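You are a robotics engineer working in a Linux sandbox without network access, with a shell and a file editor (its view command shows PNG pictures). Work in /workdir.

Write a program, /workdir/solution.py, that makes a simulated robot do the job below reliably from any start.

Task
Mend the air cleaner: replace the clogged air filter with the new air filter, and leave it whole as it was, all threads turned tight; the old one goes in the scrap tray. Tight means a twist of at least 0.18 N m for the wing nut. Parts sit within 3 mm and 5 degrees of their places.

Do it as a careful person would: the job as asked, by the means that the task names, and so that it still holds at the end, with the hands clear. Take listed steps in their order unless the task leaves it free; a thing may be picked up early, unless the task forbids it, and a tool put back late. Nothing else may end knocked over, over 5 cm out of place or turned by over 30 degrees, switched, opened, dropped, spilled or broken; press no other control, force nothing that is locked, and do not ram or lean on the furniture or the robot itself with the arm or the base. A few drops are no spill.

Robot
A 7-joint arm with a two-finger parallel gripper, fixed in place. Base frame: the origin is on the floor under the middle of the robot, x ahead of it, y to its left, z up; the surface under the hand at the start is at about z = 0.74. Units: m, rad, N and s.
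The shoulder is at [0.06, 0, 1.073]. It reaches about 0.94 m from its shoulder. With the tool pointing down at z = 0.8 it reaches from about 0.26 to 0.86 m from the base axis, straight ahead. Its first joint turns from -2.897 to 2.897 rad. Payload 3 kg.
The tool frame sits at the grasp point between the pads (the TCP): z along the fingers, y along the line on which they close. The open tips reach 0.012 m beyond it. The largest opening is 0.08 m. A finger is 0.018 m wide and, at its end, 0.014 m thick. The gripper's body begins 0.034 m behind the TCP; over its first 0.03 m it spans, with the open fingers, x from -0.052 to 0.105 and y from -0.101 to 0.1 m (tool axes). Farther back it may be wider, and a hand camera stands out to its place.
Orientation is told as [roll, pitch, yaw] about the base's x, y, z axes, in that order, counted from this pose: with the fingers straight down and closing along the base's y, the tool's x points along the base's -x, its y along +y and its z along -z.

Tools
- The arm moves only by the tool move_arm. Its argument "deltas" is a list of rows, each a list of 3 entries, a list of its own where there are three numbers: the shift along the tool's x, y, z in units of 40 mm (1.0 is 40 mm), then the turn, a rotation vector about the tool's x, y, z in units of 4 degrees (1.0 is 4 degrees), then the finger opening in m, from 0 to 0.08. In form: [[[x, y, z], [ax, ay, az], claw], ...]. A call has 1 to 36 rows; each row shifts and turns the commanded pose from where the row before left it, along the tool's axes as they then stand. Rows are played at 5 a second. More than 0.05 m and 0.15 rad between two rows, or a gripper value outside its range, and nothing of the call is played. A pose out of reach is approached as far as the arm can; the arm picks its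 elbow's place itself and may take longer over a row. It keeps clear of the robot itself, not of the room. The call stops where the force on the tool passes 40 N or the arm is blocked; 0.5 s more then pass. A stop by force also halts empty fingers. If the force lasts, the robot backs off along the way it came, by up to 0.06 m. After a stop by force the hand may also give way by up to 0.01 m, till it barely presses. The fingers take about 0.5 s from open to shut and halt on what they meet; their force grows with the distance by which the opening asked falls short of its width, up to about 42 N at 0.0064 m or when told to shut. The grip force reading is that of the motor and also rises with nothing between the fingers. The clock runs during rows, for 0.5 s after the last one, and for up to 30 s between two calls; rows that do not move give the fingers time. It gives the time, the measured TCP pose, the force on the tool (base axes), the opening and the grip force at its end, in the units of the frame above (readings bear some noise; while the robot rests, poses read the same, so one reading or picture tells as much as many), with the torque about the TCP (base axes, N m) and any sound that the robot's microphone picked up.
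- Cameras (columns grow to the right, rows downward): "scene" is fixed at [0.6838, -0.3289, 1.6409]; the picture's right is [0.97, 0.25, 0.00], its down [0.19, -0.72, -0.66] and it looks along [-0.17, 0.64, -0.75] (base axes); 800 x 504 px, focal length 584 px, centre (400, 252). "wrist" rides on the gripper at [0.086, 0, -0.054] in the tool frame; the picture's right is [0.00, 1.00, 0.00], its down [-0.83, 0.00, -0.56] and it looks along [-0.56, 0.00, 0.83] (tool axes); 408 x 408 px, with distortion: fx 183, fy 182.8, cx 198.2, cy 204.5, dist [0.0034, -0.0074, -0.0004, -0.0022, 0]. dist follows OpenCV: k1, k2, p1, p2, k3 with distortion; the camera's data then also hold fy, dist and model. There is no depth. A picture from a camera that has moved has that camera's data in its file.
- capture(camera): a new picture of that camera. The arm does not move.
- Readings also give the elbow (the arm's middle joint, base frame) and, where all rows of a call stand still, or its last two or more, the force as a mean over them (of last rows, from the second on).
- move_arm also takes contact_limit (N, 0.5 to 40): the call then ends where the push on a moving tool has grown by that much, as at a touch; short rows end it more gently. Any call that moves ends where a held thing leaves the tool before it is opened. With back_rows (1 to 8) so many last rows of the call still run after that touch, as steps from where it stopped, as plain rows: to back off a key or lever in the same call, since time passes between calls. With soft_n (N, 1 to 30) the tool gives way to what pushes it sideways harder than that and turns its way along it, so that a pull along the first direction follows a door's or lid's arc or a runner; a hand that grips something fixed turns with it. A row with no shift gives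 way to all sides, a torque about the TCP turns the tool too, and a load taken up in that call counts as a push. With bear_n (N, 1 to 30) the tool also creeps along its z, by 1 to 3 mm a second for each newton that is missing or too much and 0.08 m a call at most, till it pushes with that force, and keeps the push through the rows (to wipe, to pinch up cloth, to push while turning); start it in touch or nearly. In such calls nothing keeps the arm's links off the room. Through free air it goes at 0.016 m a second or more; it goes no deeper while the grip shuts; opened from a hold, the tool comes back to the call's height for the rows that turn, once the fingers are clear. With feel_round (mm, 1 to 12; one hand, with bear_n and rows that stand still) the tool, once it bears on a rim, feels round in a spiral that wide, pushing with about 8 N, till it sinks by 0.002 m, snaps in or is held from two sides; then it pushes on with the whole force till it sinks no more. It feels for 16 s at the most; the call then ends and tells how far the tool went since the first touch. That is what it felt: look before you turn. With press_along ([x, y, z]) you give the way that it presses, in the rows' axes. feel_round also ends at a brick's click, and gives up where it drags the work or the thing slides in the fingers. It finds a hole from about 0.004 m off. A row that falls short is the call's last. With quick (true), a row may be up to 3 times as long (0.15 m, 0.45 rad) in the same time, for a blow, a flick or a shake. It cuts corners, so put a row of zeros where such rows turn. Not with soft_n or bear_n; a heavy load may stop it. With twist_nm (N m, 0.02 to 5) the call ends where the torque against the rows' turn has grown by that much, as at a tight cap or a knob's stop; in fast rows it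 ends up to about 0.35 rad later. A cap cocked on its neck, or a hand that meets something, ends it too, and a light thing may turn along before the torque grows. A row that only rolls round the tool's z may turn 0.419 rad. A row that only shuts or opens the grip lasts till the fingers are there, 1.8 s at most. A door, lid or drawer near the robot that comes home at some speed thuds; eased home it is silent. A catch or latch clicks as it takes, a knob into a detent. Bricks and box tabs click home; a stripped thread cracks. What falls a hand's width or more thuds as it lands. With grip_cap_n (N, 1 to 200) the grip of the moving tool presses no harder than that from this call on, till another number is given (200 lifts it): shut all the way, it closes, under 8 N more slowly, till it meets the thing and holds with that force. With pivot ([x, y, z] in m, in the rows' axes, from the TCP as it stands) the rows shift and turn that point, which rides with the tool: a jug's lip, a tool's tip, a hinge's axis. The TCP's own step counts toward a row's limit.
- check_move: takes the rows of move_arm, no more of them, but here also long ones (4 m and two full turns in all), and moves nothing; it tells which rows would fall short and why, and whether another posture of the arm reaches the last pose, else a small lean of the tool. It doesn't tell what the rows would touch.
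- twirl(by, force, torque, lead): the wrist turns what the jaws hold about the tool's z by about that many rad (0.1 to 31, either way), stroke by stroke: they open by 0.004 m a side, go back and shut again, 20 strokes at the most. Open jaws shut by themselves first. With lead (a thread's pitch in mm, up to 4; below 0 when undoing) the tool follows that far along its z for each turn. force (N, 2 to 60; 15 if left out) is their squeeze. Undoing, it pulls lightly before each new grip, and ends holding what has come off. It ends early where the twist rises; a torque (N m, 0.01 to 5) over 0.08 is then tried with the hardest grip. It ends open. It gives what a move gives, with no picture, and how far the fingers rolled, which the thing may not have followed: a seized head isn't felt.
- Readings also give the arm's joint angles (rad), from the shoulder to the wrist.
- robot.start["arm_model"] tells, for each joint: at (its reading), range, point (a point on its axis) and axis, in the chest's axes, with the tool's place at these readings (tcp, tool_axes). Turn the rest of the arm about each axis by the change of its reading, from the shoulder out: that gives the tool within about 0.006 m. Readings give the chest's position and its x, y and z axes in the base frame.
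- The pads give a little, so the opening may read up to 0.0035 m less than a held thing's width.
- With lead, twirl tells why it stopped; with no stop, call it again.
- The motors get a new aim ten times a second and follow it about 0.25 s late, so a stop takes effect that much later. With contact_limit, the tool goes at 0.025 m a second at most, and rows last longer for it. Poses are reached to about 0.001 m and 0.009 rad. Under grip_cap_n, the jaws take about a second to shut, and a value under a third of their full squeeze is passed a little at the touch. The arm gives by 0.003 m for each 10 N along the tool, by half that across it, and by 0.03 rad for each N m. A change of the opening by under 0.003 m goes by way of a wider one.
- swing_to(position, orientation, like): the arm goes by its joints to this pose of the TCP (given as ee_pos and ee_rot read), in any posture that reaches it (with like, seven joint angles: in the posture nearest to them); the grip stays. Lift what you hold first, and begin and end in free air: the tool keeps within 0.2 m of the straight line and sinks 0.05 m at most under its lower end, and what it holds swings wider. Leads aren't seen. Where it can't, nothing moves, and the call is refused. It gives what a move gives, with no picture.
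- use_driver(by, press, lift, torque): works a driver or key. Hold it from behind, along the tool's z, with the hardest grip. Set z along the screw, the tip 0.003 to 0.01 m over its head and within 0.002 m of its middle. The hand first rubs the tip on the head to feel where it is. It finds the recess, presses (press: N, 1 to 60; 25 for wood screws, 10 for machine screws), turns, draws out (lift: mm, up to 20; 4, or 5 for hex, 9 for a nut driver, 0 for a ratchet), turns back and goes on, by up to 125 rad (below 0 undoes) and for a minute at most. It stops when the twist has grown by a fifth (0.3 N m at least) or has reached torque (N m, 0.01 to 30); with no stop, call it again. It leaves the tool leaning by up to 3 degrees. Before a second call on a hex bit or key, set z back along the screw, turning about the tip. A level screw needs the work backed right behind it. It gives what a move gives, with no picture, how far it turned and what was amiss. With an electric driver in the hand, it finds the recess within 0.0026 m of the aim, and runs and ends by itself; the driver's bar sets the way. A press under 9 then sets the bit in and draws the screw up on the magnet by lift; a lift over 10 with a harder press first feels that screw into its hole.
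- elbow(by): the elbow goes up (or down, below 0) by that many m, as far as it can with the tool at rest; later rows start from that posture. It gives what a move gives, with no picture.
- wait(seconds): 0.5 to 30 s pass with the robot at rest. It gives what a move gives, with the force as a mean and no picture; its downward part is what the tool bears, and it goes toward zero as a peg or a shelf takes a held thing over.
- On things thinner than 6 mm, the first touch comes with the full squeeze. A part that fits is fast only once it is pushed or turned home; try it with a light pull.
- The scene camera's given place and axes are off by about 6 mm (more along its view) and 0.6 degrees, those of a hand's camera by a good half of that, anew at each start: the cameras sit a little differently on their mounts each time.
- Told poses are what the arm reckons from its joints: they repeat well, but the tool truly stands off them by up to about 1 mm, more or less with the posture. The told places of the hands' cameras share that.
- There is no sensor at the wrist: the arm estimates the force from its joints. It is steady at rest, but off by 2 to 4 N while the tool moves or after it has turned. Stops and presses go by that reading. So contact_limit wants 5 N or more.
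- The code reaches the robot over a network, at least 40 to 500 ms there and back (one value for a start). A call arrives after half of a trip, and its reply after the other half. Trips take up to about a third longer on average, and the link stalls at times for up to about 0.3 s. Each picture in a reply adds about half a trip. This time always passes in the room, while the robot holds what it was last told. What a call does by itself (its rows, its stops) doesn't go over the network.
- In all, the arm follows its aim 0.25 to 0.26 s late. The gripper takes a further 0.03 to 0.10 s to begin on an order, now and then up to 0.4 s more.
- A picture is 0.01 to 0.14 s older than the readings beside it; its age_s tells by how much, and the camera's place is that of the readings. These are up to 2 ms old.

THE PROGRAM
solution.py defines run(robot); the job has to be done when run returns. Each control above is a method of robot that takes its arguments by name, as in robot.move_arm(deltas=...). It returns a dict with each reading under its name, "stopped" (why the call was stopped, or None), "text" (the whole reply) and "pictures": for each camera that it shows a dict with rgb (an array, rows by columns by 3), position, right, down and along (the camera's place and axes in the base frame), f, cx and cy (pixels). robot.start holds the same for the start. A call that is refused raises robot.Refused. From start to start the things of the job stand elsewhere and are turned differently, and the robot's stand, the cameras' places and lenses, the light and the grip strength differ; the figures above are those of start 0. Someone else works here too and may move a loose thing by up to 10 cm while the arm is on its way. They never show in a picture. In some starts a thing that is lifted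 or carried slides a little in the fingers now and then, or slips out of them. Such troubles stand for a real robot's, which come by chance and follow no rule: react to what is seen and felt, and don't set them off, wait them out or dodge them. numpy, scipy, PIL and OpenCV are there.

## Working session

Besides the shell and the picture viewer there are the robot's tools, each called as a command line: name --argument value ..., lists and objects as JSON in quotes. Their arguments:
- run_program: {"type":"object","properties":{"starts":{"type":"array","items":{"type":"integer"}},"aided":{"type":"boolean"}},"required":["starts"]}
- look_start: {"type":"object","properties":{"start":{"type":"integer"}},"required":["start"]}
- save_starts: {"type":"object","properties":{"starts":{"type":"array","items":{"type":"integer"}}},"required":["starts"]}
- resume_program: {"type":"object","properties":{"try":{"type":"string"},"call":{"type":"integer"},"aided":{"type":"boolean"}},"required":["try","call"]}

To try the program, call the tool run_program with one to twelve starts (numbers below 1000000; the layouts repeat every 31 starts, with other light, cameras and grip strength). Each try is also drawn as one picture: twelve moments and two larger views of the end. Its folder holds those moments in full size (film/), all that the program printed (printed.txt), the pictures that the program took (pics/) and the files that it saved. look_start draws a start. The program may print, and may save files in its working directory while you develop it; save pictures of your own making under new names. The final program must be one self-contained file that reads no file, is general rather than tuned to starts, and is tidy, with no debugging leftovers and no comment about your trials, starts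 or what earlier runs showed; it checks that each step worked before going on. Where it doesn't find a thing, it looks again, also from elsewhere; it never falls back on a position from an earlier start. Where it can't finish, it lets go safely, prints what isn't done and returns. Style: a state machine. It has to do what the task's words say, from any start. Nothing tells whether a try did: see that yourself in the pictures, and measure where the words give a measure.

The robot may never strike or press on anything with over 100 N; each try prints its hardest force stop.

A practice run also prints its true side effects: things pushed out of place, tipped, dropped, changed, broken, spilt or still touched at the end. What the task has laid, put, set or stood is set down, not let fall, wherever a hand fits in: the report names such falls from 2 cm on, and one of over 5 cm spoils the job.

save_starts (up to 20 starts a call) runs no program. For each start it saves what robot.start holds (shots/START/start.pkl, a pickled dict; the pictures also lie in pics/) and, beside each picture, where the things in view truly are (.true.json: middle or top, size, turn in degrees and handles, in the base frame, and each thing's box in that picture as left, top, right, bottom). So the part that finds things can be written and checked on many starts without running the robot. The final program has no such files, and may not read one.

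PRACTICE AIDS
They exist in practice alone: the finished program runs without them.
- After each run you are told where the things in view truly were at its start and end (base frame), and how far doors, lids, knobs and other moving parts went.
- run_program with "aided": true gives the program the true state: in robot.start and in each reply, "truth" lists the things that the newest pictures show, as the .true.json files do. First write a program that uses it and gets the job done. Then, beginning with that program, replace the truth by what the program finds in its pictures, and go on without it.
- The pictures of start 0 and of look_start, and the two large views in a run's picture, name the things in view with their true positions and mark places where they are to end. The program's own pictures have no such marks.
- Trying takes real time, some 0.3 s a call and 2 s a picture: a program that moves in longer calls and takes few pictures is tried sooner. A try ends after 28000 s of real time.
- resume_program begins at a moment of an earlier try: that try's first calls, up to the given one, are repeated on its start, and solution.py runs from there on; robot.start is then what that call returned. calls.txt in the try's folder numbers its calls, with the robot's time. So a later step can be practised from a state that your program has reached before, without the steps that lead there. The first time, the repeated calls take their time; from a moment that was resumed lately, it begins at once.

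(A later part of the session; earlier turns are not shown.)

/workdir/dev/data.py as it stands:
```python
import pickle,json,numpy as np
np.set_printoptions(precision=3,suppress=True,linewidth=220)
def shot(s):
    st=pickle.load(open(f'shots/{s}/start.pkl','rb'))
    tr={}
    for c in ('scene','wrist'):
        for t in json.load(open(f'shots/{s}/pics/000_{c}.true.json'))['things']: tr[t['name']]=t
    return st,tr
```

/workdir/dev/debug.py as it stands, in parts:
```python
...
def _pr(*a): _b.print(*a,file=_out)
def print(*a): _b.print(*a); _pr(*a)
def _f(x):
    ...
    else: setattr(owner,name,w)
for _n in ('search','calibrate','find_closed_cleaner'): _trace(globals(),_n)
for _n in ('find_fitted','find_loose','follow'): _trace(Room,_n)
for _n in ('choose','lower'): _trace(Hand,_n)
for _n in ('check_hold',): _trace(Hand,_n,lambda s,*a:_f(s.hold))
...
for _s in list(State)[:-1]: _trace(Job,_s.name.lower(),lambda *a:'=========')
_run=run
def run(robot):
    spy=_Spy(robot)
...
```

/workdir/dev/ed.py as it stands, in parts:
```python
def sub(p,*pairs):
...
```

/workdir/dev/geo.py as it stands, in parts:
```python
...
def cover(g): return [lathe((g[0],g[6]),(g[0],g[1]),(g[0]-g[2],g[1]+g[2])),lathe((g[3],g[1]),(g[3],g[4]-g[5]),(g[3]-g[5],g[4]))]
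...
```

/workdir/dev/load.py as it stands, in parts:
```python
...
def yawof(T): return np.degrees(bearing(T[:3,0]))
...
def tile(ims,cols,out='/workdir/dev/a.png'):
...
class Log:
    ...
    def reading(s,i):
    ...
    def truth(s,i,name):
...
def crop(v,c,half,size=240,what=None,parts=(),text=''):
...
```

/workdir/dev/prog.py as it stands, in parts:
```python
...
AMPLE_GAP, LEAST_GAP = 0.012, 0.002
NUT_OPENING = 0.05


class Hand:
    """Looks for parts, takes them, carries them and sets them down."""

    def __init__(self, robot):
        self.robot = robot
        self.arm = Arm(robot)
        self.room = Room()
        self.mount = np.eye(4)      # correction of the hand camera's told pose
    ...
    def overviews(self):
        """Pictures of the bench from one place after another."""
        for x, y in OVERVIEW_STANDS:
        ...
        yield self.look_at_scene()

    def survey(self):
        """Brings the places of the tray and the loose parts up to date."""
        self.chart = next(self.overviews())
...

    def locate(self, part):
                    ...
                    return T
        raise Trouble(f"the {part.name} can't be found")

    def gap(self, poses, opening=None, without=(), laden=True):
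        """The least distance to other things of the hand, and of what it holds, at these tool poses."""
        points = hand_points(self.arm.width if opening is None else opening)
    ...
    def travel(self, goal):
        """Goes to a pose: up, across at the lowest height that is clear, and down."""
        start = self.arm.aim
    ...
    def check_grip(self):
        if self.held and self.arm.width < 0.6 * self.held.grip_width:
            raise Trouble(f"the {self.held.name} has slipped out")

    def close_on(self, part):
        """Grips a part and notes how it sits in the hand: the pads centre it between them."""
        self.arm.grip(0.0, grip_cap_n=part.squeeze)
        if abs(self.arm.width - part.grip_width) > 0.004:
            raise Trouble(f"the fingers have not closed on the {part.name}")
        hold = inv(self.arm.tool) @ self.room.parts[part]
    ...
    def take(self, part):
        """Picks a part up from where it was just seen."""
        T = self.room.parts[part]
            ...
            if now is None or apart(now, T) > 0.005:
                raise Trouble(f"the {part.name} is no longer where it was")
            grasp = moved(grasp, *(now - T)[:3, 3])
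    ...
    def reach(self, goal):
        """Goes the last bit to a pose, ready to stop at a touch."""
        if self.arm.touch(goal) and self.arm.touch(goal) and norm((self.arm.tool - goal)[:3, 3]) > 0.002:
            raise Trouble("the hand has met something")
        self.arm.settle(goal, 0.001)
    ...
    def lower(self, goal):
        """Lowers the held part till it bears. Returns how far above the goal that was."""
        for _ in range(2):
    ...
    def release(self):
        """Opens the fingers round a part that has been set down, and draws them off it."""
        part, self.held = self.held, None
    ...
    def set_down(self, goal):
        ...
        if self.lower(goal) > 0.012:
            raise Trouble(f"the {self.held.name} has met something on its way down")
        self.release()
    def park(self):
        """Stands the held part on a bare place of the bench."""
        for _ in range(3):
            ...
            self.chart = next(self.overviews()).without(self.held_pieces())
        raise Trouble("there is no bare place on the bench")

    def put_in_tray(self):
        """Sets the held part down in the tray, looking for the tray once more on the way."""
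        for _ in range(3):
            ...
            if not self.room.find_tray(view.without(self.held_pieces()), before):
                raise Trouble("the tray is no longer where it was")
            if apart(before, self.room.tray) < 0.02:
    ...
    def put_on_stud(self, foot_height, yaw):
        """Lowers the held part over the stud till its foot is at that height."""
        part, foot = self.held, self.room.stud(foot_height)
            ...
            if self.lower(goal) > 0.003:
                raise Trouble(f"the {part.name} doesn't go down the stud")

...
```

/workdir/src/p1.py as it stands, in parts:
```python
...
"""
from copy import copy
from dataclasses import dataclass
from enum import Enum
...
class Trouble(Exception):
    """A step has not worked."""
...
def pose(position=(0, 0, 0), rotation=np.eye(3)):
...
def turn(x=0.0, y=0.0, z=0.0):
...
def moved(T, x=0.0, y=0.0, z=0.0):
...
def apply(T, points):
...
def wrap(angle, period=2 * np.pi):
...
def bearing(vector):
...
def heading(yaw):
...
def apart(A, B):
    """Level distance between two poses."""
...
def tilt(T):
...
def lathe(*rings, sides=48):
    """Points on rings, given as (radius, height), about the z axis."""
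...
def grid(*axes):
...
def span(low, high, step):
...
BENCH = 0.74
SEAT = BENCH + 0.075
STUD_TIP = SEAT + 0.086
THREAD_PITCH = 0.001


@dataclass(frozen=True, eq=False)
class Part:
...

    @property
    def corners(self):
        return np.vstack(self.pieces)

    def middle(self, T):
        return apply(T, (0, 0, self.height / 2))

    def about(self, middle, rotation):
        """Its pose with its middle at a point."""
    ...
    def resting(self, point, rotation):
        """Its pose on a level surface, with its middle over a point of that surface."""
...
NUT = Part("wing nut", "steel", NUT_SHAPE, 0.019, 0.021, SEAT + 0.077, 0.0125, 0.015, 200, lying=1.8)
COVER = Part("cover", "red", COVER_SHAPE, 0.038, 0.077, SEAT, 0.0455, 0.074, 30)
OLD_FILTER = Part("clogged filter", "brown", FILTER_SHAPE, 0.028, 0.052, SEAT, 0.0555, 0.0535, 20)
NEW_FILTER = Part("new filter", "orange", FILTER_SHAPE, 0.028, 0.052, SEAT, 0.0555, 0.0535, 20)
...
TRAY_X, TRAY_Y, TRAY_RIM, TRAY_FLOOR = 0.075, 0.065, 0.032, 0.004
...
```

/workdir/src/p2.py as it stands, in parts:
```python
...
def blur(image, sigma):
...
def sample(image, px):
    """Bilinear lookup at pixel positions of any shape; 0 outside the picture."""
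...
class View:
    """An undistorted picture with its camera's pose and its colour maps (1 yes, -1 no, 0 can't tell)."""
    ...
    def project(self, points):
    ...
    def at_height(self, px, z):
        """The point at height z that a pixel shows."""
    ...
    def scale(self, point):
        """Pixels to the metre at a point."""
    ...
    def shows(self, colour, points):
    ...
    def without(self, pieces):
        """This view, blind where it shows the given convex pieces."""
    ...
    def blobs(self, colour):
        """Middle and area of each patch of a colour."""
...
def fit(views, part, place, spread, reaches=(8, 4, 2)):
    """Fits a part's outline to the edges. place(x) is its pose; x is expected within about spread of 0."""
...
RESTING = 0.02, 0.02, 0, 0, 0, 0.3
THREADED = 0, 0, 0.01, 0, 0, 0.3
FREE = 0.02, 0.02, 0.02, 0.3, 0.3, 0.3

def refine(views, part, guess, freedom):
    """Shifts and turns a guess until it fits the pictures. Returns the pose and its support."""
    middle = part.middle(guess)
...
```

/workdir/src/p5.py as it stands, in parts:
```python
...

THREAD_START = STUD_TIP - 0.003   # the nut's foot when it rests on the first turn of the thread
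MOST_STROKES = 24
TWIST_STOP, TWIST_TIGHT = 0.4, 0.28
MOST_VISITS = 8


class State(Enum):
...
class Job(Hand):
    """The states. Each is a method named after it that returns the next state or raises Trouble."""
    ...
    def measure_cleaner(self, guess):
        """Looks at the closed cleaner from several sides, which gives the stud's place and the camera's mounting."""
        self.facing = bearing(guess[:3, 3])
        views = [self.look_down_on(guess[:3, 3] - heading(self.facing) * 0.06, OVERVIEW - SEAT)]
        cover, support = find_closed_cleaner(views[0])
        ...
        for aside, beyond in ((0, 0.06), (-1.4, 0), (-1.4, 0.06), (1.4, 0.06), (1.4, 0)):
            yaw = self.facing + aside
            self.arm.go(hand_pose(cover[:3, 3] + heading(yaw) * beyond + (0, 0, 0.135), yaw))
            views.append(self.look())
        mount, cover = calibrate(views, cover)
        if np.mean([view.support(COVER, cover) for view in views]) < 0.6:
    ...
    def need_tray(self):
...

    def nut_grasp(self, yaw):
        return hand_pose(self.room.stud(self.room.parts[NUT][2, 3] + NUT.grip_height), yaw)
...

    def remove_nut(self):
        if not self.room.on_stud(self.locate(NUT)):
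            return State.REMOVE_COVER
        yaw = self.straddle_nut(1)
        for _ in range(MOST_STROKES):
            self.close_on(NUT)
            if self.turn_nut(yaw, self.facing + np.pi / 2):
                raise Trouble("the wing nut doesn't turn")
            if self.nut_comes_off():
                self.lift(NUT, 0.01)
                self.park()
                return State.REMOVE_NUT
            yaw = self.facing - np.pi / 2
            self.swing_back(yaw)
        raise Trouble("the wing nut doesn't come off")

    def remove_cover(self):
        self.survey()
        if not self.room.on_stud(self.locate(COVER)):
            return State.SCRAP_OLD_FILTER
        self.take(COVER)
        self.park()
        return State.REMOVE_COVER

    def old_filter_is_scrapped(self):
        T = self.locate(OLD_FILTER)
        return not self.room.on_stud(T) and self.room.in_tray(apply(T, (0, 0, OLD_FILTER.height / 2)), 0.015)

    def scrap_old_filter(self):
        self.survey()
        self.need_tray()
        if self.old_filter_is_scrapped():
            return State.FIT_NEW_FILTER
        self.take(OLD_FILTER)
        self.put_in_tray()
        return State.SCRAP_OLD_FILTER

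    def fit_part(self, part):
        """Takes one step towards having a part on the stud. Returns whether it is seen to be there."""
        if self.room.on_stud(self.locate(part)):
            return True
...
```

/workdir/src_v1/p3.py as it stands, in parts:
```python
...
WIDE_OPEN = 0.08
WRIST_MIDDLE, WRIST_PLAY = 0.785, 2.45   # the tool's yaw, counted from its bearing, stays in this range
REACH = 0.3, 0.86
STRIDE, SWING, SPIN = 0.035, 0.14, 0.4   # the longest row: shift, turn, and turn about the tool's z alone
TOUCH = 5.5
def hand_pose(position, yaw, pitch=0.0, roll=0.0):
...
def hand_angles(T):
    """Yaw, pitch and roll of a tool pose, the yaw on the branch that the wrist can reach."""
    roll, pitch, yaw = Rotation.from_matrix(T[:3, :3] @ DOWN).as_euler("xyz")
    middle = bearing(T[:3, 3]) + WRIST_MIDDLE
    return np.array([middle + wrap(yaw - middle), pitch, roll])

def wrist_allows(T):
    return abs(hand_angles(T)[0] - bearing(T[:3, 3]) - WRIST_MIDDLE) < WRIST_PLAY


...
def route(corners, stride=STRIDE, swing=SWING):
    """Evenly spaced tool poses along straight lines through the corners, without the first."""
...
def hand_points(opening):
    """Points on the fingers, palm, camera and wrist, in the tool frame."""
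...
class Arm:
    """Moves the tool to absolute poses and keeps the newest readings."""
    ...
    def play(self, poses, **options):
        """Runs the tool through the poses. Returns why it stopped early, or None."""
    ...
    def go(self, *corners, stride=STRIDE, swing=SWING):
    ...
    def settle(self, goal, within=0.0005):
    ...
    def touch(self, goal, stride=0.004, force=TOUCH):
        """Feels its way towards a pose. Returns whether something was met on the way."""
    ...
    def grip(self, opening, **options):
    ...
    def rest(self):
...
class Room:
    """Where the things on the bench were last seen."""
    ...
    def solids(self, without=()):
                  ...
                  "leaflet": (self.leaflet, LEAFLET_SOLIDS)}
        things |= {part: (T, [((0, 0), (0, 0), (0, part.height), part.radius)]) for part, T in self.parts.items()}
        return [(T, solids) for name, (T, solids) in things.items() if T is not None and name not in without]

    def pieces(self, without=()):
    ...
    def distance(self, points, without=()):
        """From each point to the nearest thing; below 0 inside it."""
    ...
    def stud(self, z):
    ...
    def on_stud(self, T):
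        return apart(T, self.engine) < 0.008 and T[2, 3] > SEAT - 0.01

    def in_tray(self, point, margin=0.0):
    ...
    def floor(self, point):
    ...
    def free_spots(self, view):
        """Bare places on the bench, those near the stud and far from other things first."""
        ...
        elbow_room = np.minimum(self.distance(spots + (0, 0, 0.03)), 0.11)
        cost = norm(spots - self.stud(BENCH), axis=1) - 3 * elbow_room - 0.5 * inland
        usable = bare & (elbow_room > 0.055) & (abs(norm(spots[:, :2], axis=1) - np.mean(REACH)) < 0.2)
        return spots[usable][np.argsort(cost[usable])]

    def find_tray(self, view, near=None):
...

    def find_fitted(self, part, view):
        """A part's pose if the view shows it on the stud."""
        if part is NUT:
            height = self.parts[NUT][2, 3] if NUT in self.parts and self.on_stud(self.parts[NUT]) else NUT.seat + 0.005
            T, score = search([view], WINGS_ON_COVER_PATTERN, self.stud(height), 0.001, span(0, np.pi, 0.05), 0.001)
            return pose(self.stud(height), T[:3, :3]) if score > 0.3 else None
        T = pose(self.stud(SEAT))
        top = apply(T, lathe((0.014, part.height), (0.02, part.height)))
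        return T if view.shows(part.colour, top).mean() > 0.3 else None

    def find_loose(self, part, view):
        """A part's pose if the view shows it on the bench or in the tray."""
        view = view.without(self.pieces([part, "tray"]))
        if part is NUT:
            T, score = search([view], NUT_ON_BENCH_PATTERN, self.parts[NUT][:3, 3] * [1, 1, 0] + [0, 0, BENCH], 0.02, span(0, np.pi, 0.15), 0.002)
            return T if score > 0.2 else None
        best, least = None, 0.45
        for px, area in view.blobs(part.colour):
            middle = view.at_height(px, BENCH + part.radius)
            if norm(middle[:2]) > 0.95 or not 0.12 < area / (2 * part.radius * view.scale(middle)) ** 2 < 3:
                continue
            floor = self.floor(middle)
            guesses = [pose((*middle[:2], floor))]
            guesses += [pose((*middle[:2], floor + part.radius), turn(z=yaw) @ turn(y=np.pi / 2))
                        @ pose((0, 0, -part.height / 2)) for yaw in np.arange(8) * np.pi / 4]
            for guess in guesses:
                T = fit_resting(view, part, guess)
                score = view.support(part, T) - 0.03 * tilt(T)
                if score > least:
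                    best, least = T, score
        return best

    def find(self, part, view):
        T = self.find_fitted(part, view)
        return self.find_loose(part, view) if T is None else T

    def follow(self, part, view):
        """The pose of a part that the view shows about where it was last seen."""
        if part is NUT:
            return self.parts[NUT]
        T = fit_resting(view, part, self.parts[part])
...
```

```bash
cd /workdir/dev && python ev.py 010_start21 010_start9 010_start8 | cut -c1-900; grep -E '^   #(19[6-9]|20[0-9]) ' ../runs/010_start21/printed.txt | cut -c1-200; python - <<'E'
import pickle,numpy as np
C=np.array([pickle.load(open(f'/workdir/shots/{s}/start.pkl','rb'))['chest position'] for s in range(31)]); print(C.min(0),C.max(0))
E
```

```text
== 010_start21
   #106 nut HELD [ 2. -0.  6.] t0.0; #113 nut [0.71  0.049 0.75 ] t0.0; #123 cover HELD [-0. -0. 35.] t0.0; #131 cover [0.499 0.375 0.778] t0.0; 
  #141 !! [0.6119, 0.2047, 0.9696] w0.0035 stopped in row 7: the held thing left the too
   #145 old [0.611 0.208 0.879] t13.0; #158 old HELD [-1.  0. 27.] t0.0; #164 old [0.533 0.17  0.77 ] t0.0; #175 new HELD [-0. -0. 28.] t0.0; #183 new [0.611 0.205 0.841] t0.0; #192 cover HELD [ 0.  0. 37.] t0.0; #200 cover [0.612 0.205 0.854] t0.0; #204 nut [0.76  0.017 0.75 ] t0.0;
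== 010_start9
   #112 nut HELD [-1.  0.  5.] t0.0; #119 nut [0.226 0.389 0.75 ] t0.0; #129 cover HELD [ 1. -1. 36.] t1.0; #137 cover [0.107 0.389 0.778] t0.0; #149 old HELD [ 1. -0. 27.] t0.0; #155 old [0.447 0.556 0.77 ] t0.0; #167 new HELD [ 0. -1. 28.] t0.0; #173 new [0.187 0.529 0.841] t0.0; #177 cover [0.064 0.349 0.779] t0.0; #181 cover [0.049 0.335 0.778] t0.0; #188 cover HELD [-0.  0. 36.] t0.0; #194 cover [0.186 0.528 0.854] t0.0; #225 nut [0.187 0.528 0.907] t0.0; #282 nut [0.187 0.528 0.902] t0.0;
== 010_start8
   #105 nut HELD [-0. -0.  5.] t0.0; #112 nut [0.225 0.438 0.75 ] t0.0; #122 cover HELD [-0.  0. 35.] t0.0; #130 cover [0.086 0.459 0.778] t0.0; #142 old HELD [-1.  0. 26.] t0.0; #148 old [0.445 0.607 0.77 ] t0.0; #154 new [0.102 0.533 0.766] t0.0; #165 new HELD [-0. -0. 27.] t0.0; #172 new [0.186 0.578 0.841] t0.0; #182 cover HELD [ 0.  0. 35.] t0.0; #188 cover [0.187 0.579 0.854] t0.0; #217 nut [0.187 0.578 0.907] t0.0; #268 nut [0.187 0.578 0.902] t0.0;
   #196 t292 r34 {'contact_limit': 5.5} [0.6115, 0.2053, 0.8906] [-0.002, 0.002, 0.789] F [1.4, 2.6, -0.9] Mz 0.16 w 0.0451 q7 -0.356 stopped in row 34: the force on the tool changed by as much as was
   #197 t293 r1  [0.6115, 0.2053, 0.8906] [-0.002, 0.004, 0.789] F [0.7, 2.7, -0.9] Mz 0.21 w 0.0611 q7 -0.358
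   #198 t294 r3  [0.6122, 0.2053, 0.9306] [-0.002, 0.002, 0.787] F [0.8, 1.6, -0.4] Mz 0.01 w 0.0611 q7 -0.372
   #199 t296 r5  [0.6537, 0.2473, 0.9836] [-0.001, 0.003, 0.789] F [0.0, 1.8, -1.6] Mz 0.02 w 0.0611 q7 -0.332
   #200 pic wrist new:[0.611, 0.205, 0.841]y72.0t0 air:[0.612, 0.205, 0.854]y-40.0t0 wing:[0.71, 0.049, 0.75]y45.0t0 clogged:[0.533, 0.17, 0.77]y-45.0t0 scrap:[0.545, 0.186, 0.756]y90.0t0
   #201 t300 r13  [0.7523, 0.0901, 0.8004] [0.004, -0.002, 0.782] F [-0.8, 1.9, -1.1] Mz 0.13 w 0.0611 q7 -0.59
   #202 pic wrist new:[0.611, 0.205, 0.841]y72.0t0 air:[0.612, 0.205, 0.854]y-40.0t0 wing:[0.71, 0.049, 0.75]y45.0t0 scrap:[0.545, 0.186, 0.756]y90.0t0
   #203 t302 r4  [0.7091, 0.0466, 0.7852] [0.0, -0.003, 0.79] F [0.1, 0.4, 0.9] Mz 0.05 w 0.0282 q7 -0.646
   #204 pic wrist new:[0.611, 0.205, 0.841]y72.0t0 air:[0.612, 0.205, 0.854]y-40.0t0 wing:[0.76, 0.017, 0.75]y47.0t0 scrap:[0.545, 0.186, 0.756]y90.0t0
   #205 t304 r8 {'contact_limit': 5.5} [0.7092, 0.0471, 0.7546] [0.0, -0.002, 0.79] F [0.8, 0.8, -1.9] Mz 0.23 w 0.0282 q7 -0.642
   #206 t305 r1 {'grip_cap_n': 200} [0.7092, 0.0471, 0.7546] [0.0, -0.002, 0.782] F [1.7, 1.3, -2.6] Mz 0.21 w 0.0 q7 -0.634
   #207 t306 r1  [0.7092, 0.0471, 0.7546] [0.0, -0.002, 0.782] F [1.3, 1.3, -2.7] Mz 0.15 w 0.016 q7 -0.634
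   #208 t307 r2  [0.7079, 0.0471, 0.8139] [0.002, -0.002, 0.782] F [0.3, 0.8, -2.2] Mz -0.02 w 0.016 q7 -0.642
   #209 t309 r4  [0.7509, 0.0904, 0.8008] [-0.009, 0.002, 0.791] F [0.4, 0.8, -1.3] Mz 0.0 w 0.016 q7 -0.585
[-3.0000e-04 -3.0000e-04  1.0728e+00] [2.0000e-04 1.0000e-04 1.0732e+00]
```

```bash
cd /workdir/dev && export OMP_NUM_THREADS=1 && python - <<'E'
from ed import sub
sub('p1.py',('from copy import copy\n','from contextlib import suppress\nfrom copy import copy\n'),
('THREAD_PITCH = 0.001\n','THREAD_PITCH = 0.001\nTHREAD_START = STUD_TIP - 0.003   # the nut\'s foot when it rests on the first turn of the thread\n'),
('''    def middle(self, T):''','''    @property
    def solids(self):
        return [((0, 0), (0, 0), (min(piece[:, 2]), max(piece[:, 2])), max(abs(piece[:, 0]))) for piece in self.pieces]

    def middle(self, T):'''))
sub('p2.py',('THREADED = 0, 0, 0.01, 0, 0, 0.3\n','SPINNING = 0.0003, 0.0003, 0, 0, 0, 0.3\nTHREADED = 0.001, 0.001, 0.01, 0, 0, 0\n'))
sub('p3.py',('''WRIST_MIDDLE, WRIST_PLAY = 0.785, 2.45   # the tool's yaw, counted from its bearing, stays in this range
REACH = 0.3, 0.86
''','''SHOULDER = np.array([0.06, 0, 1.073])
STRETCH = 0.23, 0.712                    # the wrist's distance from the shoulder stays in this range
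WRIST_MIDDLE, WRIST_PLAY = 0.785, 2.45   # the tool's yaw, counted from its bearing, stays in this range
'''),
('middle = bearing(T[:3, 3]) + WRIST_MIDDLE','middle = bearing(T[:3, 3] - SHOULDER) + WRIST_MIDDLE'),
('''def wrist_allows(T):
    return abs(hand_angles(T)[0] - bearing(T[:3, 3]) - WRIST_MIDDLE) < WRIST_PLAY
''','''def overstretch(T):
    """By how much a tool pose is too far from the shoulder, or too near if below 0."""
    x, y, z = apply(inv(T), SHOULDER)
    stretch = np.hypot(np.hypot(x, y) - 0.088, z + 0.207)
    return stretch - np.clip(stretch, *STRETCH)


def within_reach(T):
    return moved(T, *-1.1 * overstretch(T) * heading(bearing(T[:3, 3] - SHOULDER)))


def reachable(T):
    return not overstretch(T) and abs(hand_angles(T)[0] - bearing(T[:3, 3] - SHOULDER) - WRIST_MIDDLE) < WRIST_PLAY
'''),
('''    @property
    def width(self):''','''    @property
    def yaw(self):
        return hand_angles(self.aim)[0]

    @property
    def width(self):'''),
('''        things |= {part: (T, [((0, 0), (0, 0), (0, part.height), part.radius)]) for part, T in self.parts.items()}
''','''        things |= {part: (T, part.solids) for part, T in self.parts.items()}
'''),
('''        return apart(T, self.engine) < 0.008 and T[2, 3] > SEAT - 0.01
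''','''        return apart(T, self.engine) < 0.007 and T[2, 3] > SEAT - 0.01 and tilt(T) < 0.3

    def seated(self, T):
        return self.on_stud(T) and T[2, 3] < SEAT + 0.003
'''),
('''        cost = norm(spots - self.stud(BENCH), axis=1) - 3 * elbow_room - 0.5 * inland
        usable = bare & (elbow_room > 0.055) & (abs(norm(spots[:, :2], axis=1) - np.mean(REACH)) < 0.2)
''','''        way = np.linspace(spots, (spots + self.stud(BENCH)) / 2, 5) + (0, 0, 0.02)
        cost = norm(spots - self.stud(BENCH), axis=1) - 3 * elbow_room - 0.5 * inland
        cost -= np.minimum(self.distance(way).min(0), 0.05)
        usable = bare & (elbow_room > 0.055) & (abs(norm((spots - SHOULDER)[:, :2], axis=1) - 0.53) < 0.2)
'''))
s=open('/workdir/src/p3.py').read()
s=s[:s.index('    def find_fitted')]+'''    def find_fitted(self, part, view):
        """A part's pose if a close view shows it on the stud."""
        if part is NUT:
            height = self.parts[NUT][2, 3] if NUT in self.parts and self.on_stud(self.parts[NUT]) else THREAD_START
            guesses = [pose(self.stud(height), turn(z=yaw)) for yaw in span(0, 3, 0.13)]
            T, support = recognise([view], part, guesses, SPINNING, 3)
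            return pose(self.stud(height), T[:3, :3]) if support > 0.4 else None
        guesses = [pose(self.stud(z)) for z in span(SEAT, STUD_TIP - 0.01, 0.02)]
        T, support = recognise([view], part, guesses, THREADED, len(guesses))
        return T if support > 0.55 and self.on_stud(T) else None

    def sightings(self, part, view):
        """Poses on the bench or in the tray in which a view may show a part, with their support, the best first."""
        view = view.without(self.pieces([part, "tray"]))
        found = []
        for px, area in view.blobs(part.colour):
            point = view.at_height(px, BENCH + part.height / 2)
            if norm(point[:2]) < 0.95 and 0.08 < area / (2 * part.radius * view.scale(point)) ** 2 < 3:
                point[2] = self.floor(point)
                upright = [part.resting(point, turn(z=yaw)) for yaw in (span(0, 3, 0.15) if part is NUT else [0])]
                lying = [part.resting(point, turn(z=yaw) @ turn(x=part.lying)) for yaw in span(0, 5.9, 0.4)]
                T, support = recognise([view], part, upright, RESTING, 2)
                if support < 0.8:
                    other, rival = recognise([view], part, lying, RESTING, 2 if part is NUT else 8)
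                    T, support = (other, rival) if rival > support + 0.05 else (T, support)
                if support > 0.3:
                    found.append((T, support))
        return sorted(found, key=lambda sighting: -sighting[1])

    def find_upright(self, part, view):
        """A part's pose if a view clearly shows it standing on the bench or in the tray."""
        return next((T for T, support in self.sightings(part, view)[:1] if support > 0.5 and tilt(T) < 0.1), None)

    def find_tumbled(self, part, views, near):
        """A part's pose, however it has come to rest near a point, from views from several sides."""
        points = grid(*(span(at - 0.06, at + 0.06, 0.004) for at in near[:2]), span(BENCH, near[2] + 0.04, 0.004))
        points = points[self.distance(points, [part]) > 0][:, None]
        density = sum(sample(blur((view.colours[part.colour] + 1) * view.visible, 0.5 * part.radius * view.scale(near)),
                             view.project(points)) for view in views)
        guesses = [part.about(points[density.argmax(), 0], rotation) for rotation in Rotation.random(1000, 0).as_matrix()]
        T, support = recognise(views, part, guesses, FREE, 12)
        return T if support > 0.45 else None
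'''
open('/workdir/src/p3.py','w').write(s)
E
cat > ../src/p4.py <<'E'


# ---------------------------------------------------------------------------------------------------- handling

OVERVIEW = BENCH + 0.36
OVERVIEW_STANDS = ((0, -0.07), (-0.22, -0.05), (0.2, -0.07), (-0.1, 0.12), (0.1, 0.1))   # in the engine's frame
AMPLE_GAP, LEAST_GAP = 0.012, 0.002
FINGER_PLAY = 0.016


class Hand:
    """Looks for parts, takes them, carries them and sets them down."""

    def __init__(self, robot):
        self.robot = robot
        self.arm = Arm(robot)
        self.room = Room()
        self.mount = np.eye(4)      # correction of the hand camera's told pose
        self.facing = 0.0           # the tool's yaw at which the camera looks towards the engine
        self.chart = None           # the newest overview
        self.held = None
        self.hold = None            # the held part's pose in the tool frame

    # Looking

    def look(self):
        picture = self.robot.capture(camera="wrist")["pictures"]["wrist"]
        return View(picture, self.mount, self.arm.tool, self.arm.width)

    def look_at_scene(self):
        return View(self.robot.capture(camera="scene")["pictures"]["scene"])

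    def look_down_on(self, point, height, beyond=0.06, aside=0.0):
        """Takes a picture with the TCP at least so high above a point and so far beyond it, seen from the camera."""
        yaw = self.facing + aside
        goal = hand_pose(point + heading(yaw) * beyond + (0, 0, height), yaw)
        while self.gap([within_reach(goal)]) < 0.02 and goal[2, 3] < OVERVIEW:
            goal = moved(goal, z=0.02)
        self.travel(within_reach(goal))
        held = [apply(self.arm.tool @ self.hold, piece) for piece in self.held.pieces] if self.held else []
        return self.look().without(held)

    def overviews(self):
        """Pictures of the bench from one place after another."""
        for x, y in OVERVIEW_STANDS:
            yield self.look_down_on(apply(self.room.engine, (x, y, 0)), OVERVIEW - BENCH, beyond=0)
        yield self.look_at_scene()

    def survey(self):
        """Brings the places of the tray and the loose parts up to date."""
        self.chart = next(self.overviews())
        for part in (NEW_FILTER, COVER):
            if part not in self.room.parts or not self.room.on_stud(self.room.parts[part]):
                T = self.room.find_upright(part, self.chart)
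                if T is not None:
                    self.room.parts[part] = T
        self.room.find_tray(self.chart)

    def hints(self, part):
        """Points where a part may be: where it was last seen, where an overview seems to show it, on the stud."""
        if part in self.room.parts:
            yield part.middle(self.room.parts[part])
        for count, view in enumerate(self.overviews()):
            sightings = self.room.sightings(part, view)[:2]
            yield from (part.middle(T) for T, support in sightings if support > 0.5)
            if count == 0:
                yield self.room.stud(part.seat + part.height / 2)
            yield from (part.middle(T) for T, support in sightings if support <= 0.5)

    def examine(self, part, point):
        """A part's pose, or None, from a close look at a point, and from two more if it doesn't simply stand there."""
        height = 0.05 if part is NUT else 0.13
        view = self.look_down_on(point, height)
        T = self.room.find_fitted(part, view) if apart(pose(point), self.room.engine) < 0.06 else None
        if T is None:
            T = self.room.find_upright(part, view)
        if T is None:
            views = [view] + [self.look_down_on(point, height, 0, aside) for aside in (-1, 1)]
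            T = self.room.find_tumbled(part, views, point)
        return T

    def locate(self, part):
        for point in self.hints(part):
            T = self.examine(part, point)
            if T is not None and norm(part.middle(T) - point) > 0.04:
                T = self.examine(part, part.middle(T))
            if T is not None:
                self.room.parts[part] = T
                return T
        raise Trouble(f"the {part.name} can't be found")

    # Moving

    def gap(self, poses, opening=None, without=()):
        """The least distance to other things of the hand, and of what it holds, at these tool poses."""
        points = hand_points(max(self.arm.width, self.arm.opening) if opening is None else opening)
        if min(apply(T, points)[:, 2].min() for T in poses) < BENCH + 0.001:
            return -1.0
        if self.held:
            points = np.vstack([points, apply(self.hold, self.held.corners)])
        return self.room.distance(np.vstack([apply(T, points) for T in poses]), without).min()

    def choose(self, options, part):
        """Of (cost, tool pose) options, the cheapest that the hand can be lowered to, with room to open round a part."""
        opening, best, least = part.grip_width + FINGER_PLAY, None, np.inf
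        for cost, T in sorted(options, key=lambda option: option[0]):
            if cost > least:
                break
            if reachable(T) and self.gap([T], opening, [part]) > LEAST_GAP:
                gap = self.gap([moved(T, z=z) for z in (0, 0.015, 0.03, 0.06)], opening, [part])
                cost += 400 * max(AMPLE_GAP - gap, 0)
                if gap > LEAST_GAP and cost < least:
                    best, least = T, cost
        if best is None:
            raise Trouble(f"there is no room for the hand at the {part.name}")
        return best

    def awkwardness(self, T):
        yaw, pitch, roll = hand_angles(T)
        return 0.4 * abs(yaw - self.facing) + 3 * abs(pitch) + 8 * abs(roll)

    def travel(self, goal):
        """Goes to a pose: up, across at the lowest height that is clear, and down."""
        start = self.arm.aim
        for z in span(min(max(start[2, 3], goal[2, 3]), OVERVIEW), OVERVIEW, 0.02):
            leg = [T if T[2, 3] >= z else within_reach(moved(T, z=z - T[2, 3])) for T in (start, goal)]
            if self.gap(route(leg, 0.02)) > AMPLE_GAP:
                break
        self.arm.go(*leg, goal)
        self.check_grip()

    def reach(self, goal):
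        """Goes the last bit to a pose, ready to stop at a touch."""
        if self.arm.touch(goal) and self.arm.touch(goal) and norm((self.arm.tool - goal)[:3, 3]) > 0.002:
            raise Trouble("the hand has met something")
        self.arm.settle(goal, 0.001)

    # Taking

    def check_grip(self):
        if self.held and self.arm.width < 0.6 * self.held.grip_width:
            raise Trouble(f"the {self.held.name} has slipped out")

    def check_hold(self):
        """Looks how the held part sits now, as it may have slid or swung between the pads. Returns whether it sits well."""
        if self.held is NUT:
            return True
        view, tool = self.look(), self.arm.tool
        T = fit([view], self.held, lambda x: tool @ pose((x[0], 0, x[1]), turn(y=x[2])) @ self.hold,
                (0.002, 0.002, 0.02), (16, 8, 4, 2))
        if view.support(self.held, T) < 0.4:
            return False
        self.hold = inv(tool) @ T
        return True

    def close_on(self, part):
        """Grips a part and notes how it sits in the hand: the pads centre it between them."""
        self.arm.grip(0.0, grip_cap_n=part.squeeze)
        if abs(self.arm.width - part.grip_width) > 0.004:
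            raise Trouble(f"the fingers have not closed on the {part.name}")
        hold = inv(self.arm.tool) @ self.room.parts[part]
        axis = hold[:3, 2] * (1, 0, 1) / np.hypot(hold[0, 2], hold[2, 2]) * -np.sign(hold[2, 2])
        self.hold = part.about(part.middle(hold) * (1, 0, 1), np.c_[np.cross((0, 1, 0), axis), (0, 1, 0), axis])

    def lift(self, part, height):
        self.held = part
        del self.room.parts[part]
        self.arm.go(moved(self.arm.aim, z=height), stride=0.015)
        self.check_grip()

    def grasps(self, part):
        """Tool poses that close across a part's top, each with its cost. Either end of a filter may be its top."""
        T = self.room.parts[part]
        if part is NUT:
            frames, spins = [T[:3, :3]], (0, np.pi)
        else:
            frames = [turn(z=bearing(T[:3, 2]) if tilt(T) > 0.01 else self.facing) @ turn(y=tilt(T))]
            frames += [] if part is COVER else [frames[0] @ turn(y=np.pi)]
            spins = np.arange(24) * np.pi / 12
        slants = span(-0.5, 0.5, 0.25) if tilt(T) < 0.5 else span(-1.1, 1.1, 0.1)
        grasps = [(slant, part.about(part.middle(T), frame) @ hand_pose((0, 0, part.grip_height), spin, slant, roll))
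                  for frame, spin, slant, roll in product(frames, spins, slants, (0, -0.12, 0.12))]
        return [(self.awkwardness(grasp) + 2 * abs(slant) * tilt(T), grasp) for slant, grasp in grasps if grasp[2, 2] < -0.6]

    def take(self, part):
        """Picks a part up from where it was just seen."""
        T = self.room.parts[part]
        if self.room.on_stud(T):
            grasp = hand_pose(apply(T, (0, 0, part.grip_height)), self.facing)
        else:
            grasp = self.choose(self.grasps(part), part)
        self.arm.opening = part.grip_width + FINGER_PLAY
        above = 0.03 + part.radius * np.sin(tilt(T))
        self.travel(moved(grasp, z=above))
        loose = T[2, 3] < SEAT - 0.01
        if loose:
            now, support = refine([self.look()], part, T, RESTING)
            if support < 0.35 or norm(part.middle(now) - part.middle(T)) > 0.005:
                raise Trouble(f"the {part.name} is no longer where it was")
        self.arm.settle(moved(grasp, z=above), 0.001)
        self.reach(grasp)
        self.close_on(part)
        outward = (part.middle(T) - self.room.stud(BENCH)) * (1, 1, 0)
        overhang = 0.052 + part.radius - norm(outward)
        if loose and overhang > 0:
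            self.reach(moved(grasp, *outward / norm(outward) * overhang + (0, 0, 0.004)))
        self.lift(part, 0.02 if loose else STUD_TIP + 0.015 - T[2, 3])

    # Setting down

    def placing(self, spot, yaw, lean=0.0):
        """The tool pose at about this yaw that has the held part standing on a spot."""
        return self.held.resting(spot, turn(z=yaw) @ turn(y=lean)) @ inv(self.hold)

    def placings(self, spots, costs):
        poses = [(cost + 4 * abs(lean), self.placing(spot, self.facing + k * np.pi / 8, lean))
                 for (spot, cost), k, lean in product(zip(spots, costs), range(16), (0, -0.3, 0.3))]
        return [(cost + self.awkwardness(T), T) for cost, T in poses]

    def lower(self, goal):
        """Lowers the held part till it bears. Returns how far above the goal that was."""
        for _ in range(2):
            self.arm.touch(moved(goal, z=-0.006), stride=0.003)
            if self.arm.tool[2, 3] - goal[2, 3] < 0.0015:
                break
        return self.arm.tool[2, 3] - goal[2, 3]

    def release(self):
        """Opens the fingers round a part that has been set down, and draws them off it."""
        part, self.held = self.held, None
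        self.room.parts[part] = self.arm.tool @ self.hold
        self.arm.grip(part.grip_width + FINGER_PLAY)
        self.arm.go(moved(self.arm.aim, z=0.04), stride=0.015)

    def set_down(self, goal, clear):
        """Sets the held part down at a tool pose, feeling its way from a clear height above it."""
        self.travel(moved(goal, z=clear))
        if self.lower(goal) > 0.015:
            raise Trouble(f"the {self.held.name} has met something on its way down")
        self.release()

    def park(self):
        """Stands the held part on a bare place of the bench."""
        for _ in range(3):
            goal = self.choose(self.placings(self.room.free_spots(self.chart), 0.1 * np.arange(12)), self.held)
            place = goal @ self.hold
            spot = np.append(self.held.middle(place)[:2], BENCH)
            view = self.look_down_on(spot, self.held.height + 0.11, 0.03)
            if (view.shows("blue", spot + lathe((0.015, 0), (0.03, 0), (0.045, 0))) < -0.5).mean() < 0.03:
                self.check_hold()
                return self.set_down(place @ inv(self.hold), 0.025)
            self.chart = next(self.overviews())
        raise Trouble("there is no bare place on the bench")

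    def put_in_tray(self):
        """Sets the held part down in the tray, looking for the tray once more on the way."""
        for _ in range(3):
            before = self.room.tray
            if not self.room.find_tray(self.look_down_on(before[:3, 3], 0.24, 0.08), before):
                raise Trouble("the tray is no longer where it was")
            if apart(before, self.room.tray) < 0.01:
                break
        inside = grid(span(-0.036, 0.036, 0.018), span(-0.026, 0.026, 0.013), [TRAY_FLOOR])
        options = self.placings(apply(self.room.tray, inside), 20 * norm(inside[:, :2], axis=1))
        self.set_down(self.choose(options, self.held), 0.045)

    def put_on_stud(self, foot_height, yaw):
        """Lowers the held part over the stud till its foot is at that height."""
        part, foot = self.held, self.room.stud(foot_height)
        rise = STUD_TIP - foot_height
        self.travel(moved(self.placing(foot, yaw), z=rise + 0.02))
        if not self.check_hold():
            raise Trouble(f"the {part.name} sits badly in the hand")
        goal = self.placing(foot, yaw)
        self.arm.settle(moved(goal, z=rise + 0.012))
        if self.lower(goal) > 0.002:
            self.check_grip()
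            self.arm.play([self.arm.aim] * 2, bear_n=6, feel_round=4)
            goal = moved(self.arm.tool, z=goal[2, 3] - self.arm.tool[2, 3])
            if self.lower(goal) > 0.003:
                raise Trouble(f"the {part.name} doesn't go down the stud")
        self.check_grip()
E
python - <<'E'
import sys; sys.path.insert(0,'/workdir/dev')
s=open('/workdir/src/p5.py').read()
head=s[:s.index('    def nut_grasp')]
head=head.replace('''THREAD_START = STUD_TIP - 0.003   # the nut's foot when it rests on the first turn of the thread
MOST_STROKES = 24
TWIST_STOP, TWIST_TIGHT = 0.4, 0.28
MOST_VISITS = 8
''','''NUT_OPENING = 0.05
TWIST_STOP, TWIST_TIGHT = 0.4, 0.3   # N m; tight with a margin for the reading's noise
MOST_STROKES = 24
MOST_VISITS = 10
''').replace("self.facing = bearing(guess[:3, 3])\n","self.facing = bearing(guess[:3, 3] - SHOULDER)\n").replace(
"self.look_down_on(guess[:3, 3] - heading(self.facing) * 0.06, OVERVIEW - SEAT)","self.look_down_on(guess[:3, 3], OVERVIEW - SEAT, beyond=0)").replace(
'''            yaw = self.facing + aside
            self.arm.go(hand_pose(cover[:3, 3] + heading(yaw) * beyond + (0, 0, 0.135), yaw))
            views.append(self.look())
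''','''            views.append(self.look_down_on(cover[:3, 3], 0.135, beyond, aside))
''').replace('# '+'-'*96+' state','# '+'-'*95+' state')
open('/workdir/src/p5.py','w').write(head+'''    def remove_nut(self):
        if self.locate(NUT)[2, 3] < SEAT - 0.01:
            return State.REMOVE_COVER
        if self.room.on_stud(self.room.parts[NUT]):
            self.unscrew_nut()
        else:
            self.take(NUT)
        self.park()
        return State.REMOVE_NUT

    def remove_cover(self):
        self.survey()
        if self.locate(COVER)[2, 3] < SEAT - 0.01:
            return State.SCRAP_OLD_FILTER
        self.take(COVER)
        self.park()
        return State.REMOVE_COVER

    def scrap_old_filter(self):
        return State.FIT_NEW_FILTER if self.see_to_old_filter() else State.SCRAP_OLD_FILTER

    def see_to_old_filter(self):
        """Takes one step towards having the clogged filter in the tray. Returns whether it is seen to be there."""
        self.survey()
        self.need_tray()
        middle = OLD_FILTER.middle(self.locate(OLD_FILTER))
        if middle[2] < BENCH + 0.04 and self.room.in_tray(middle, 0.02):
            return True
        self.take(OLD_FILTER)
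        self.put_in_tray()
        return False

    def fit_new_filter(self):
        return State.FIT_COVER if self.see_to_seating(NEW_FILTER) else State.FIT_NEW_FILTER

    def fit_cover(self):
        return State.START_NUT if self.see_to_seating(COVER) else State.FIT_COVER

    def see_to_seating(self, part):
        """Takes one step towards having a part seated on the stud. Returns whether it is seen to be there."""
        if self.room.seated(self.locate(part)):
            return True
        if self.take_squarely(part):
            self.put_on_stud(SEAT, self.facing)
            self.release()
        return False

    def take_squarely(self, part):
        """Picks a part up. One that could only be gripped aslant is stood on the bench instead: then False."""
        self.take(part)
        if tilt(self.hold) < np.pi - 0.2:
            self.park()
        return self.held is part

    def start_nut(self):
        if self.room.on_stud(self.locate(NUT)):
            self.straddle_nut(-1)
        elif self.take_squarely(NUT):
            self.put_on_stud(THREAD_START, self.facing + np.pi / 2)
            self.held = None
            self.room.parts[NUT] = pose(self.room.stud(THREAD_START), turn(z=self.arm.yaw))
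        else:
            return State.START_NUT
        for _ in range(2):
            self.turn_nut(self.facing - np.pi / 2, swing=0.2, bear_n=4, twist_nm=TWIST_STOP)
            self.regrip_nut(self.facing + np.pi / 2)
        if self.nut_comes_off():
            raise Trouble("the thread has not caught")
        self.leave_nut()
        return State.TIGHTEN_NUT

    def tighten_nut(self):
        if not self.room.on_stud(self.locate(NUT)):
            return State.START_NUT
        self.straddle_nut(-1)
        for _ in range(MOST_STROKES):
            if not self.turn_nut(self.facing - np.pi / 2, twist_nm=TWIST_STOP):
                break
            self.regrip_nut(self.facing + np.pi / 2)
        if self.room.parts[NUT][2, 3] > NUT.seat + 0.0025:
            self.leave_nut()
            self.locate(NUT)
            self.unscrew_nut()
            raise Trouble("the wing nut has jammed short of its seat")
        twist = self.wrench_nut()
        self.leave_nut()
        if twist < TWIST_TIGHT:
            raise Trouble(f"the wing nut has only taken {twist:.2f} N m")
        print(f"The wing nut holds a twist of {twist:.2f} N m.")
        return State.INSPECT

    def inspect(self):
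        if not self.room.on_stud(self.locate(NUT)):
            return State.START_NUT
        if not self.see_to_old_filter():
            return State.INSPECT
        self.survey()
        return State.DONE

    # Work on the nut

    def nut_grasp(self, yaw, height=None):
        foot = self.room.parts[NUT][2, 3] if height is None else height
        return hand_pose(self.room.stud(foot + NUT.grip_height), yaw)

    def straddle_nut(self, way):
        """Grips the nut on the stud, with the wings between the fingers and play to turn that way (1 undoes)."""
        middle = self.facing - 0.3 * way
        grasp = self.nut_grasp(middle + wrap(bearing(self.room.parts[NUT][:3, 0]) - middle, np.pi))
        self.arm.opening = NUT_OPENING
        self.travel(moved(grasp, z=0.03))
        self.reach(grasp)
        self.close_on(NUT)
        self.hub_width = self.arm.width

    def regrip_nut(self, yaw):
        self.arm.grip(NUT_OPENING)
        self.arm.go(self.nut_grasp(yaw), swing=SPIN)
        self.arm.settle(self.nut_grasp(yaw), 0.0012)
        self.close_on(NUT)

    def leave_nut(self):
        self.arm.grip(NUT_OPENING)
        self.arm.go(moved(self.arm.aim, z=0.04))

    def turn_nut(self, end, swing=SPIN, **options):
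        """Turns the gripped nut to a yaw, along its thread. False if it sticks: its wings then prise the pads apart."""
        def height(yaw):
            return np.clip(start_height + THREAD_PITCH * (yaw - start) / (2 * np.pi), NUT.seat, THREAD_START)

        start, start_height = self.arm.yaw, self.room.parts[NUT][2, 3]
        for _ in range(5):
            stopped = self.arm.play(route([self.arm.aim, self.nut_grasp(end, height(end))], swing=swing), **options)
            self.room.parts[NUT] = pose(self.room.stud(height(self.arm.yaw)), turn(z=self.arm.yaw))
            if self.arm.width > self.hub_width + 0.0005:
                break
            if not stopped:
                return True
        return False

    def nut_comes_off(self):
        """Pulls lightly on the gripped nut, and lifts it off if it is free."""
        start = self.arm.tool
        self.arm.go(moved(start, z=0.003))
        if self.arm.tool[2, 3] - start[2, 3] > 0.0015 and not self.arm.touch(moved(start, z=0.012), 0.003, force=8):
            self.lift(NUT, 0.01)
            return True
        if self.arm.width < 0.6 * NUT.grip_width:
            raise Trouble("the wing nut has slipped out")
        self.arm.touch(start, 0.003, force=15)
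        return False

    def unscrew_nut(self):
        self.straddle_nut(1)
        for _ in range(MOST_STROKES):
            self.turn_nut(self.facing + np.pi / 2)
            if self.room.parts[NUT][2, 3] > NUT.seat + 0.003 and self.nut_comes_off():
                return
            self.regrip_nut(self.facing - np.pi / 2)
        raise Trouble("the wing nut doesn't come off")

    def wrench_nut(self):
        """Turns the seated nut on in small steps. Returns the twist that it took: the reading's drop on letting go."""
        slack = self.arm.twist
        for _ in range(6):
            self.turn_nut(self.arm.yaw - 0.05)
            if self.arm.twist - slack > TWIST_STOP:
                break
        self.arm.rest()
        loaded = self.arm.twist
        self.arm.grip(NUT_OPENING)
        self.arm.rest()
        return loaded - self.arm.twist

    # The machine

    def recover(self):
        """Leaves the hand empty and clear: a part that is still held is set down first."""
        failures = suppress(Trouble, self.robot.Refused)
        self.arm.rest()
        if self.held and self.arm.width < 0.6 * self.held.grip_width:
            self.held = None
        with failures:
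            if self.held:
                self.park()
        with failures:
            if self.held:
                self.arm.touch(moved(self.arm.aim, z=BENCH - self.arm.aim[2, 3]))
                self.release()
        self.held = None
        with failures:
            self.arm.grip(np.clip(self.arm.width + FINGER_PLAY, self.arm.opening, WIDE_OPEN))
            self.arm.go(within_reach(moved(self.arm.aim, z=max(STUD_TIP + 0.08 - self.arm.aim[2, 3], 0))), stride=0.02)

    def run(self):
        state, visits = State.FIND_CLEANER, dict.fromkeys(State, 0)
        while state is not State.DONE and visits[state] < MOST_VISITS:
            visits[state] += 1
            try:
                state = getattr(self, state.name.lower())()
            except (Trouble, self.robot.Refused) as trouble:
                print(f"While trying to {state.value}: {trouble}.")
                self.recover()
        steps = list(State)
        left = [step.value for step in steps[steps.index(state):-1]]
        print("Not done: " + "; ".join(left) + "." if left else "The air cleaner is mended.")


def run(robot):
    Job(robot).run()
''')
from ed import sub
sub('/workdir/dev/debug.py',("for _n in ('search','calibrate','find_closed_cleaner')","for _n in ('search','calibrate','find_closed_cleaner')"),
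("('find_fitted','find_loose','follow')","('find_fitted','sightings','find_tumbled')"),
("for _n in ('choose','lower')","for _n in ('choose','lower','examine')"),
("_run=run\n","""_refine=refine
def refine(views,part,guess,freedom):
    r=_refine(views,part,guess,freedom)
    if _tb.extract_stack(limit=2)[0].name=='take': _pr(' follow',_f(guess),_f(r))
    return r
_recognise=recognise
def recognise(views,part,guesses,freedom,tries):
    r=_recognise(views,part,guesses,freedom,tries)
    if freedom is not RESTING: _pr(' recognise',_f(r))
    return r
_run=run
"""))
E
./build.sh dev
cat > t9.py <<'E'
from load import *
np.set_printoptions(precision=1,suppress=True)
P={'wing':NUT,'air cleaner cover':COVER,'clogged':OLD_FILTER,'new':NEW_FILTER}
for name in sorted(glob.glob('/workdir/runs/'+sys.argv[1])):
    L=Log(name.split('/')[-1]); R=Room(); R.engine=L.engine; out=[]
    for i in L.wrist[7:]:
        r=L.reading(i); t=L.truth(i,'wing')
        if r['grip_force']>5 or not t or t['centre'][2]>.76: continue
        d=norm(np.array(r['ee_pos'])-t['centre'])
        if .09<d and r['ee_pos'][2]<1.09 or (d>.09 and sum('far' in o for o in out)>0): continue
        v=L.view(i); t0=time.time(); S=R.sightings(NUT,v)
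        out.append(('far ' if d>.09 else 'last ' if d<.05 else 'near ')+' '.join(f"{s:.2f}{(NUT.middle(T)-t['centre'])[:2]*1000}y{wrap(yawof(T)-t['yaw'],180):.0f}{'L' if tilt(T)>1 else ''}" for T,s in S[:3])+f' n{len(S)} {time.time()-t0:.1f}s')
    print(L.name[9:],*out[:5],sep=' | ')
E
python t9.py '010_*'
```

```text
1329 solution.py
1 | far 0.87[0.7 1.6]y-0 0.42[-148.8  -50.9]y79L 0.35[-243.6  354.3]y-42L n4 0.6s | last 0.67[-0.9  0.6]y-6 0.52[250.1 223.2]y-23L 0.37[194. 218.]y22L n3 0.2s
10 | far 0.57[240.1 223.3]y69 0.55[ 1.3 -0.4]y16L 0.48[387.9 434.2]y-34L n6 0.7s | last 0.58[2.  1.4]y-5 n1 0.2s
2 | far 0.73[0.1 3. ]y-11L 0.54[-148.3  599. ]y-20L 0.52[ 217.3 -164.3]y-12 n6 0.5s | last 0.53[ 0.1 -0.7]y2 0.35[131.7 -68.5]y86 n2 0.2s
20 | near 0.64[ 0.5 -0.3]y1 0.39[ 14.  230.7]y-45L 0.37[-275.6  293.7]y64 n3 0.5s | far 0.79[-1.   1.9]y7 0.61[113.5  45.6]y31L 0.48[254.6  34.7]y11L n5 0.4s | near 0.63[ 0.6 -0.6]y1 n1 0.1s | last 0.54[ 0.7 -0.4]y1 n1 0.3s
21 | far 0.83[ 6.2 -0.3]y1L 0.57[-154.2  695.8]y-21L 0.50[-216.4  210.7]y-5L n5 0.5s | near 0.78[-0.9 -1.6]y0 n1 0.1s | near 0.54[-0.1  0.1]y-4 n1 0.1s | near 0.79[-0.8 -0.5]y-0 n1 0.1s | near 0.75[-0.6 -0.5]y-1 n1 0.1s
23 | far 0.74[ 0.4 -2. ]y0 0.54[ -37.1 -131.5]y-89L 0.52[532.4 -62.4]y-47L n7 0.8s | last 0.62[0.7 0.3]y-5 n1 0.3s
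4 | far 0.70[131.5 281.6]y-44L 0.68[-0.3  1.3]y-9 0.56[ 127.1 -215.8]y-19 n5 0.5s
5 | near 0.68[0.1 0.7]y-1 n1 0.1s | far 0.85[4.  3.5]y12L 0.61[-294.6  -35.2]y7L 0.56[-207.2 -107.5]y-85L n4 0.4s
6 | far 0.97[-0.   0.5]y-1 0.48[-243.9  523.7]y-67L 0.44[ 43.4 345.3]y-84 n5 0.5s | last 0.70[-1.1  1. ]y-2 n1 0.1s
7 | far 0.59[8.5 4.1]y-27L 0.57[-235.8  524. ]y-66L 0.44[-131.6   67.7]y78L n3 0.4s
8 | far 0.47[-148.   -51.7]y81L 0.43[-231.7  345.8]y-83L 0.42[-540.   196.8]y-69L n4 0.3s | last 0.50[-0.4  2.9]y-3 n1 0.2s
9 | far 0.74[ 0.4 -0.9]y-2 0.58[171.  115.8]y67L 0.43[-143.5  -53.8]y-55L n5 0.4s | last 0.65[-0.9  2.3]y-3 0.40[288.2 284.9]y-29 0.33[-321.8  349.3]y-80 n3 0.2s
```

```bash
cd /workdir/dev && export OMP_NUM_THREADS=1 && cat > t10.py <<'E'
from load import *
ims=[]
for name in ['010_start8','010_start10','010_start4','010_start20']:
    L=Log(name); R=Room(); R.engine=L.engine; far=False; near=False
    for i in L.wrist[7:]:
        r=L.reading(i); t=L.truth(i,'wing')
        if r['grip_force']>5 or not t or t['centre'][2]>.76: continue
        d=norm(np.array(r['ee_pos'])-t['centre']); c=np.array(t['centre'])
        if r['ee_pos'][2]>1.09 and not far:
            far=True; v=L.view(i); S=[(T,s) for T,s in R.sightings(NUT,v) if norm(NUT.middle(T)-c)>.02][:2]
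            for T,s in S+[(NUT.about(c,turn(z=np.radians(t['yaw']))),9)]: ims+=[crop(v,NUT.middle(T),.04,130,w,[(NUT,T)],f'{s:.2f}') for w in (None,'steel')]
        if d<.09 and not near:
            near=True; v=L.view(i); T,s=R.sightings(NUT,v)[0]; ims+=[crop(v,NUT.middle(T),.025,130,w,[(NUT,T)],f'{s:.2f}') for w in (None,'steel')]
    while len(ims)%8: ims.append(ims[0]*0)
tile(ims,8)
E
python t10.py
```

```text
(no output)
```

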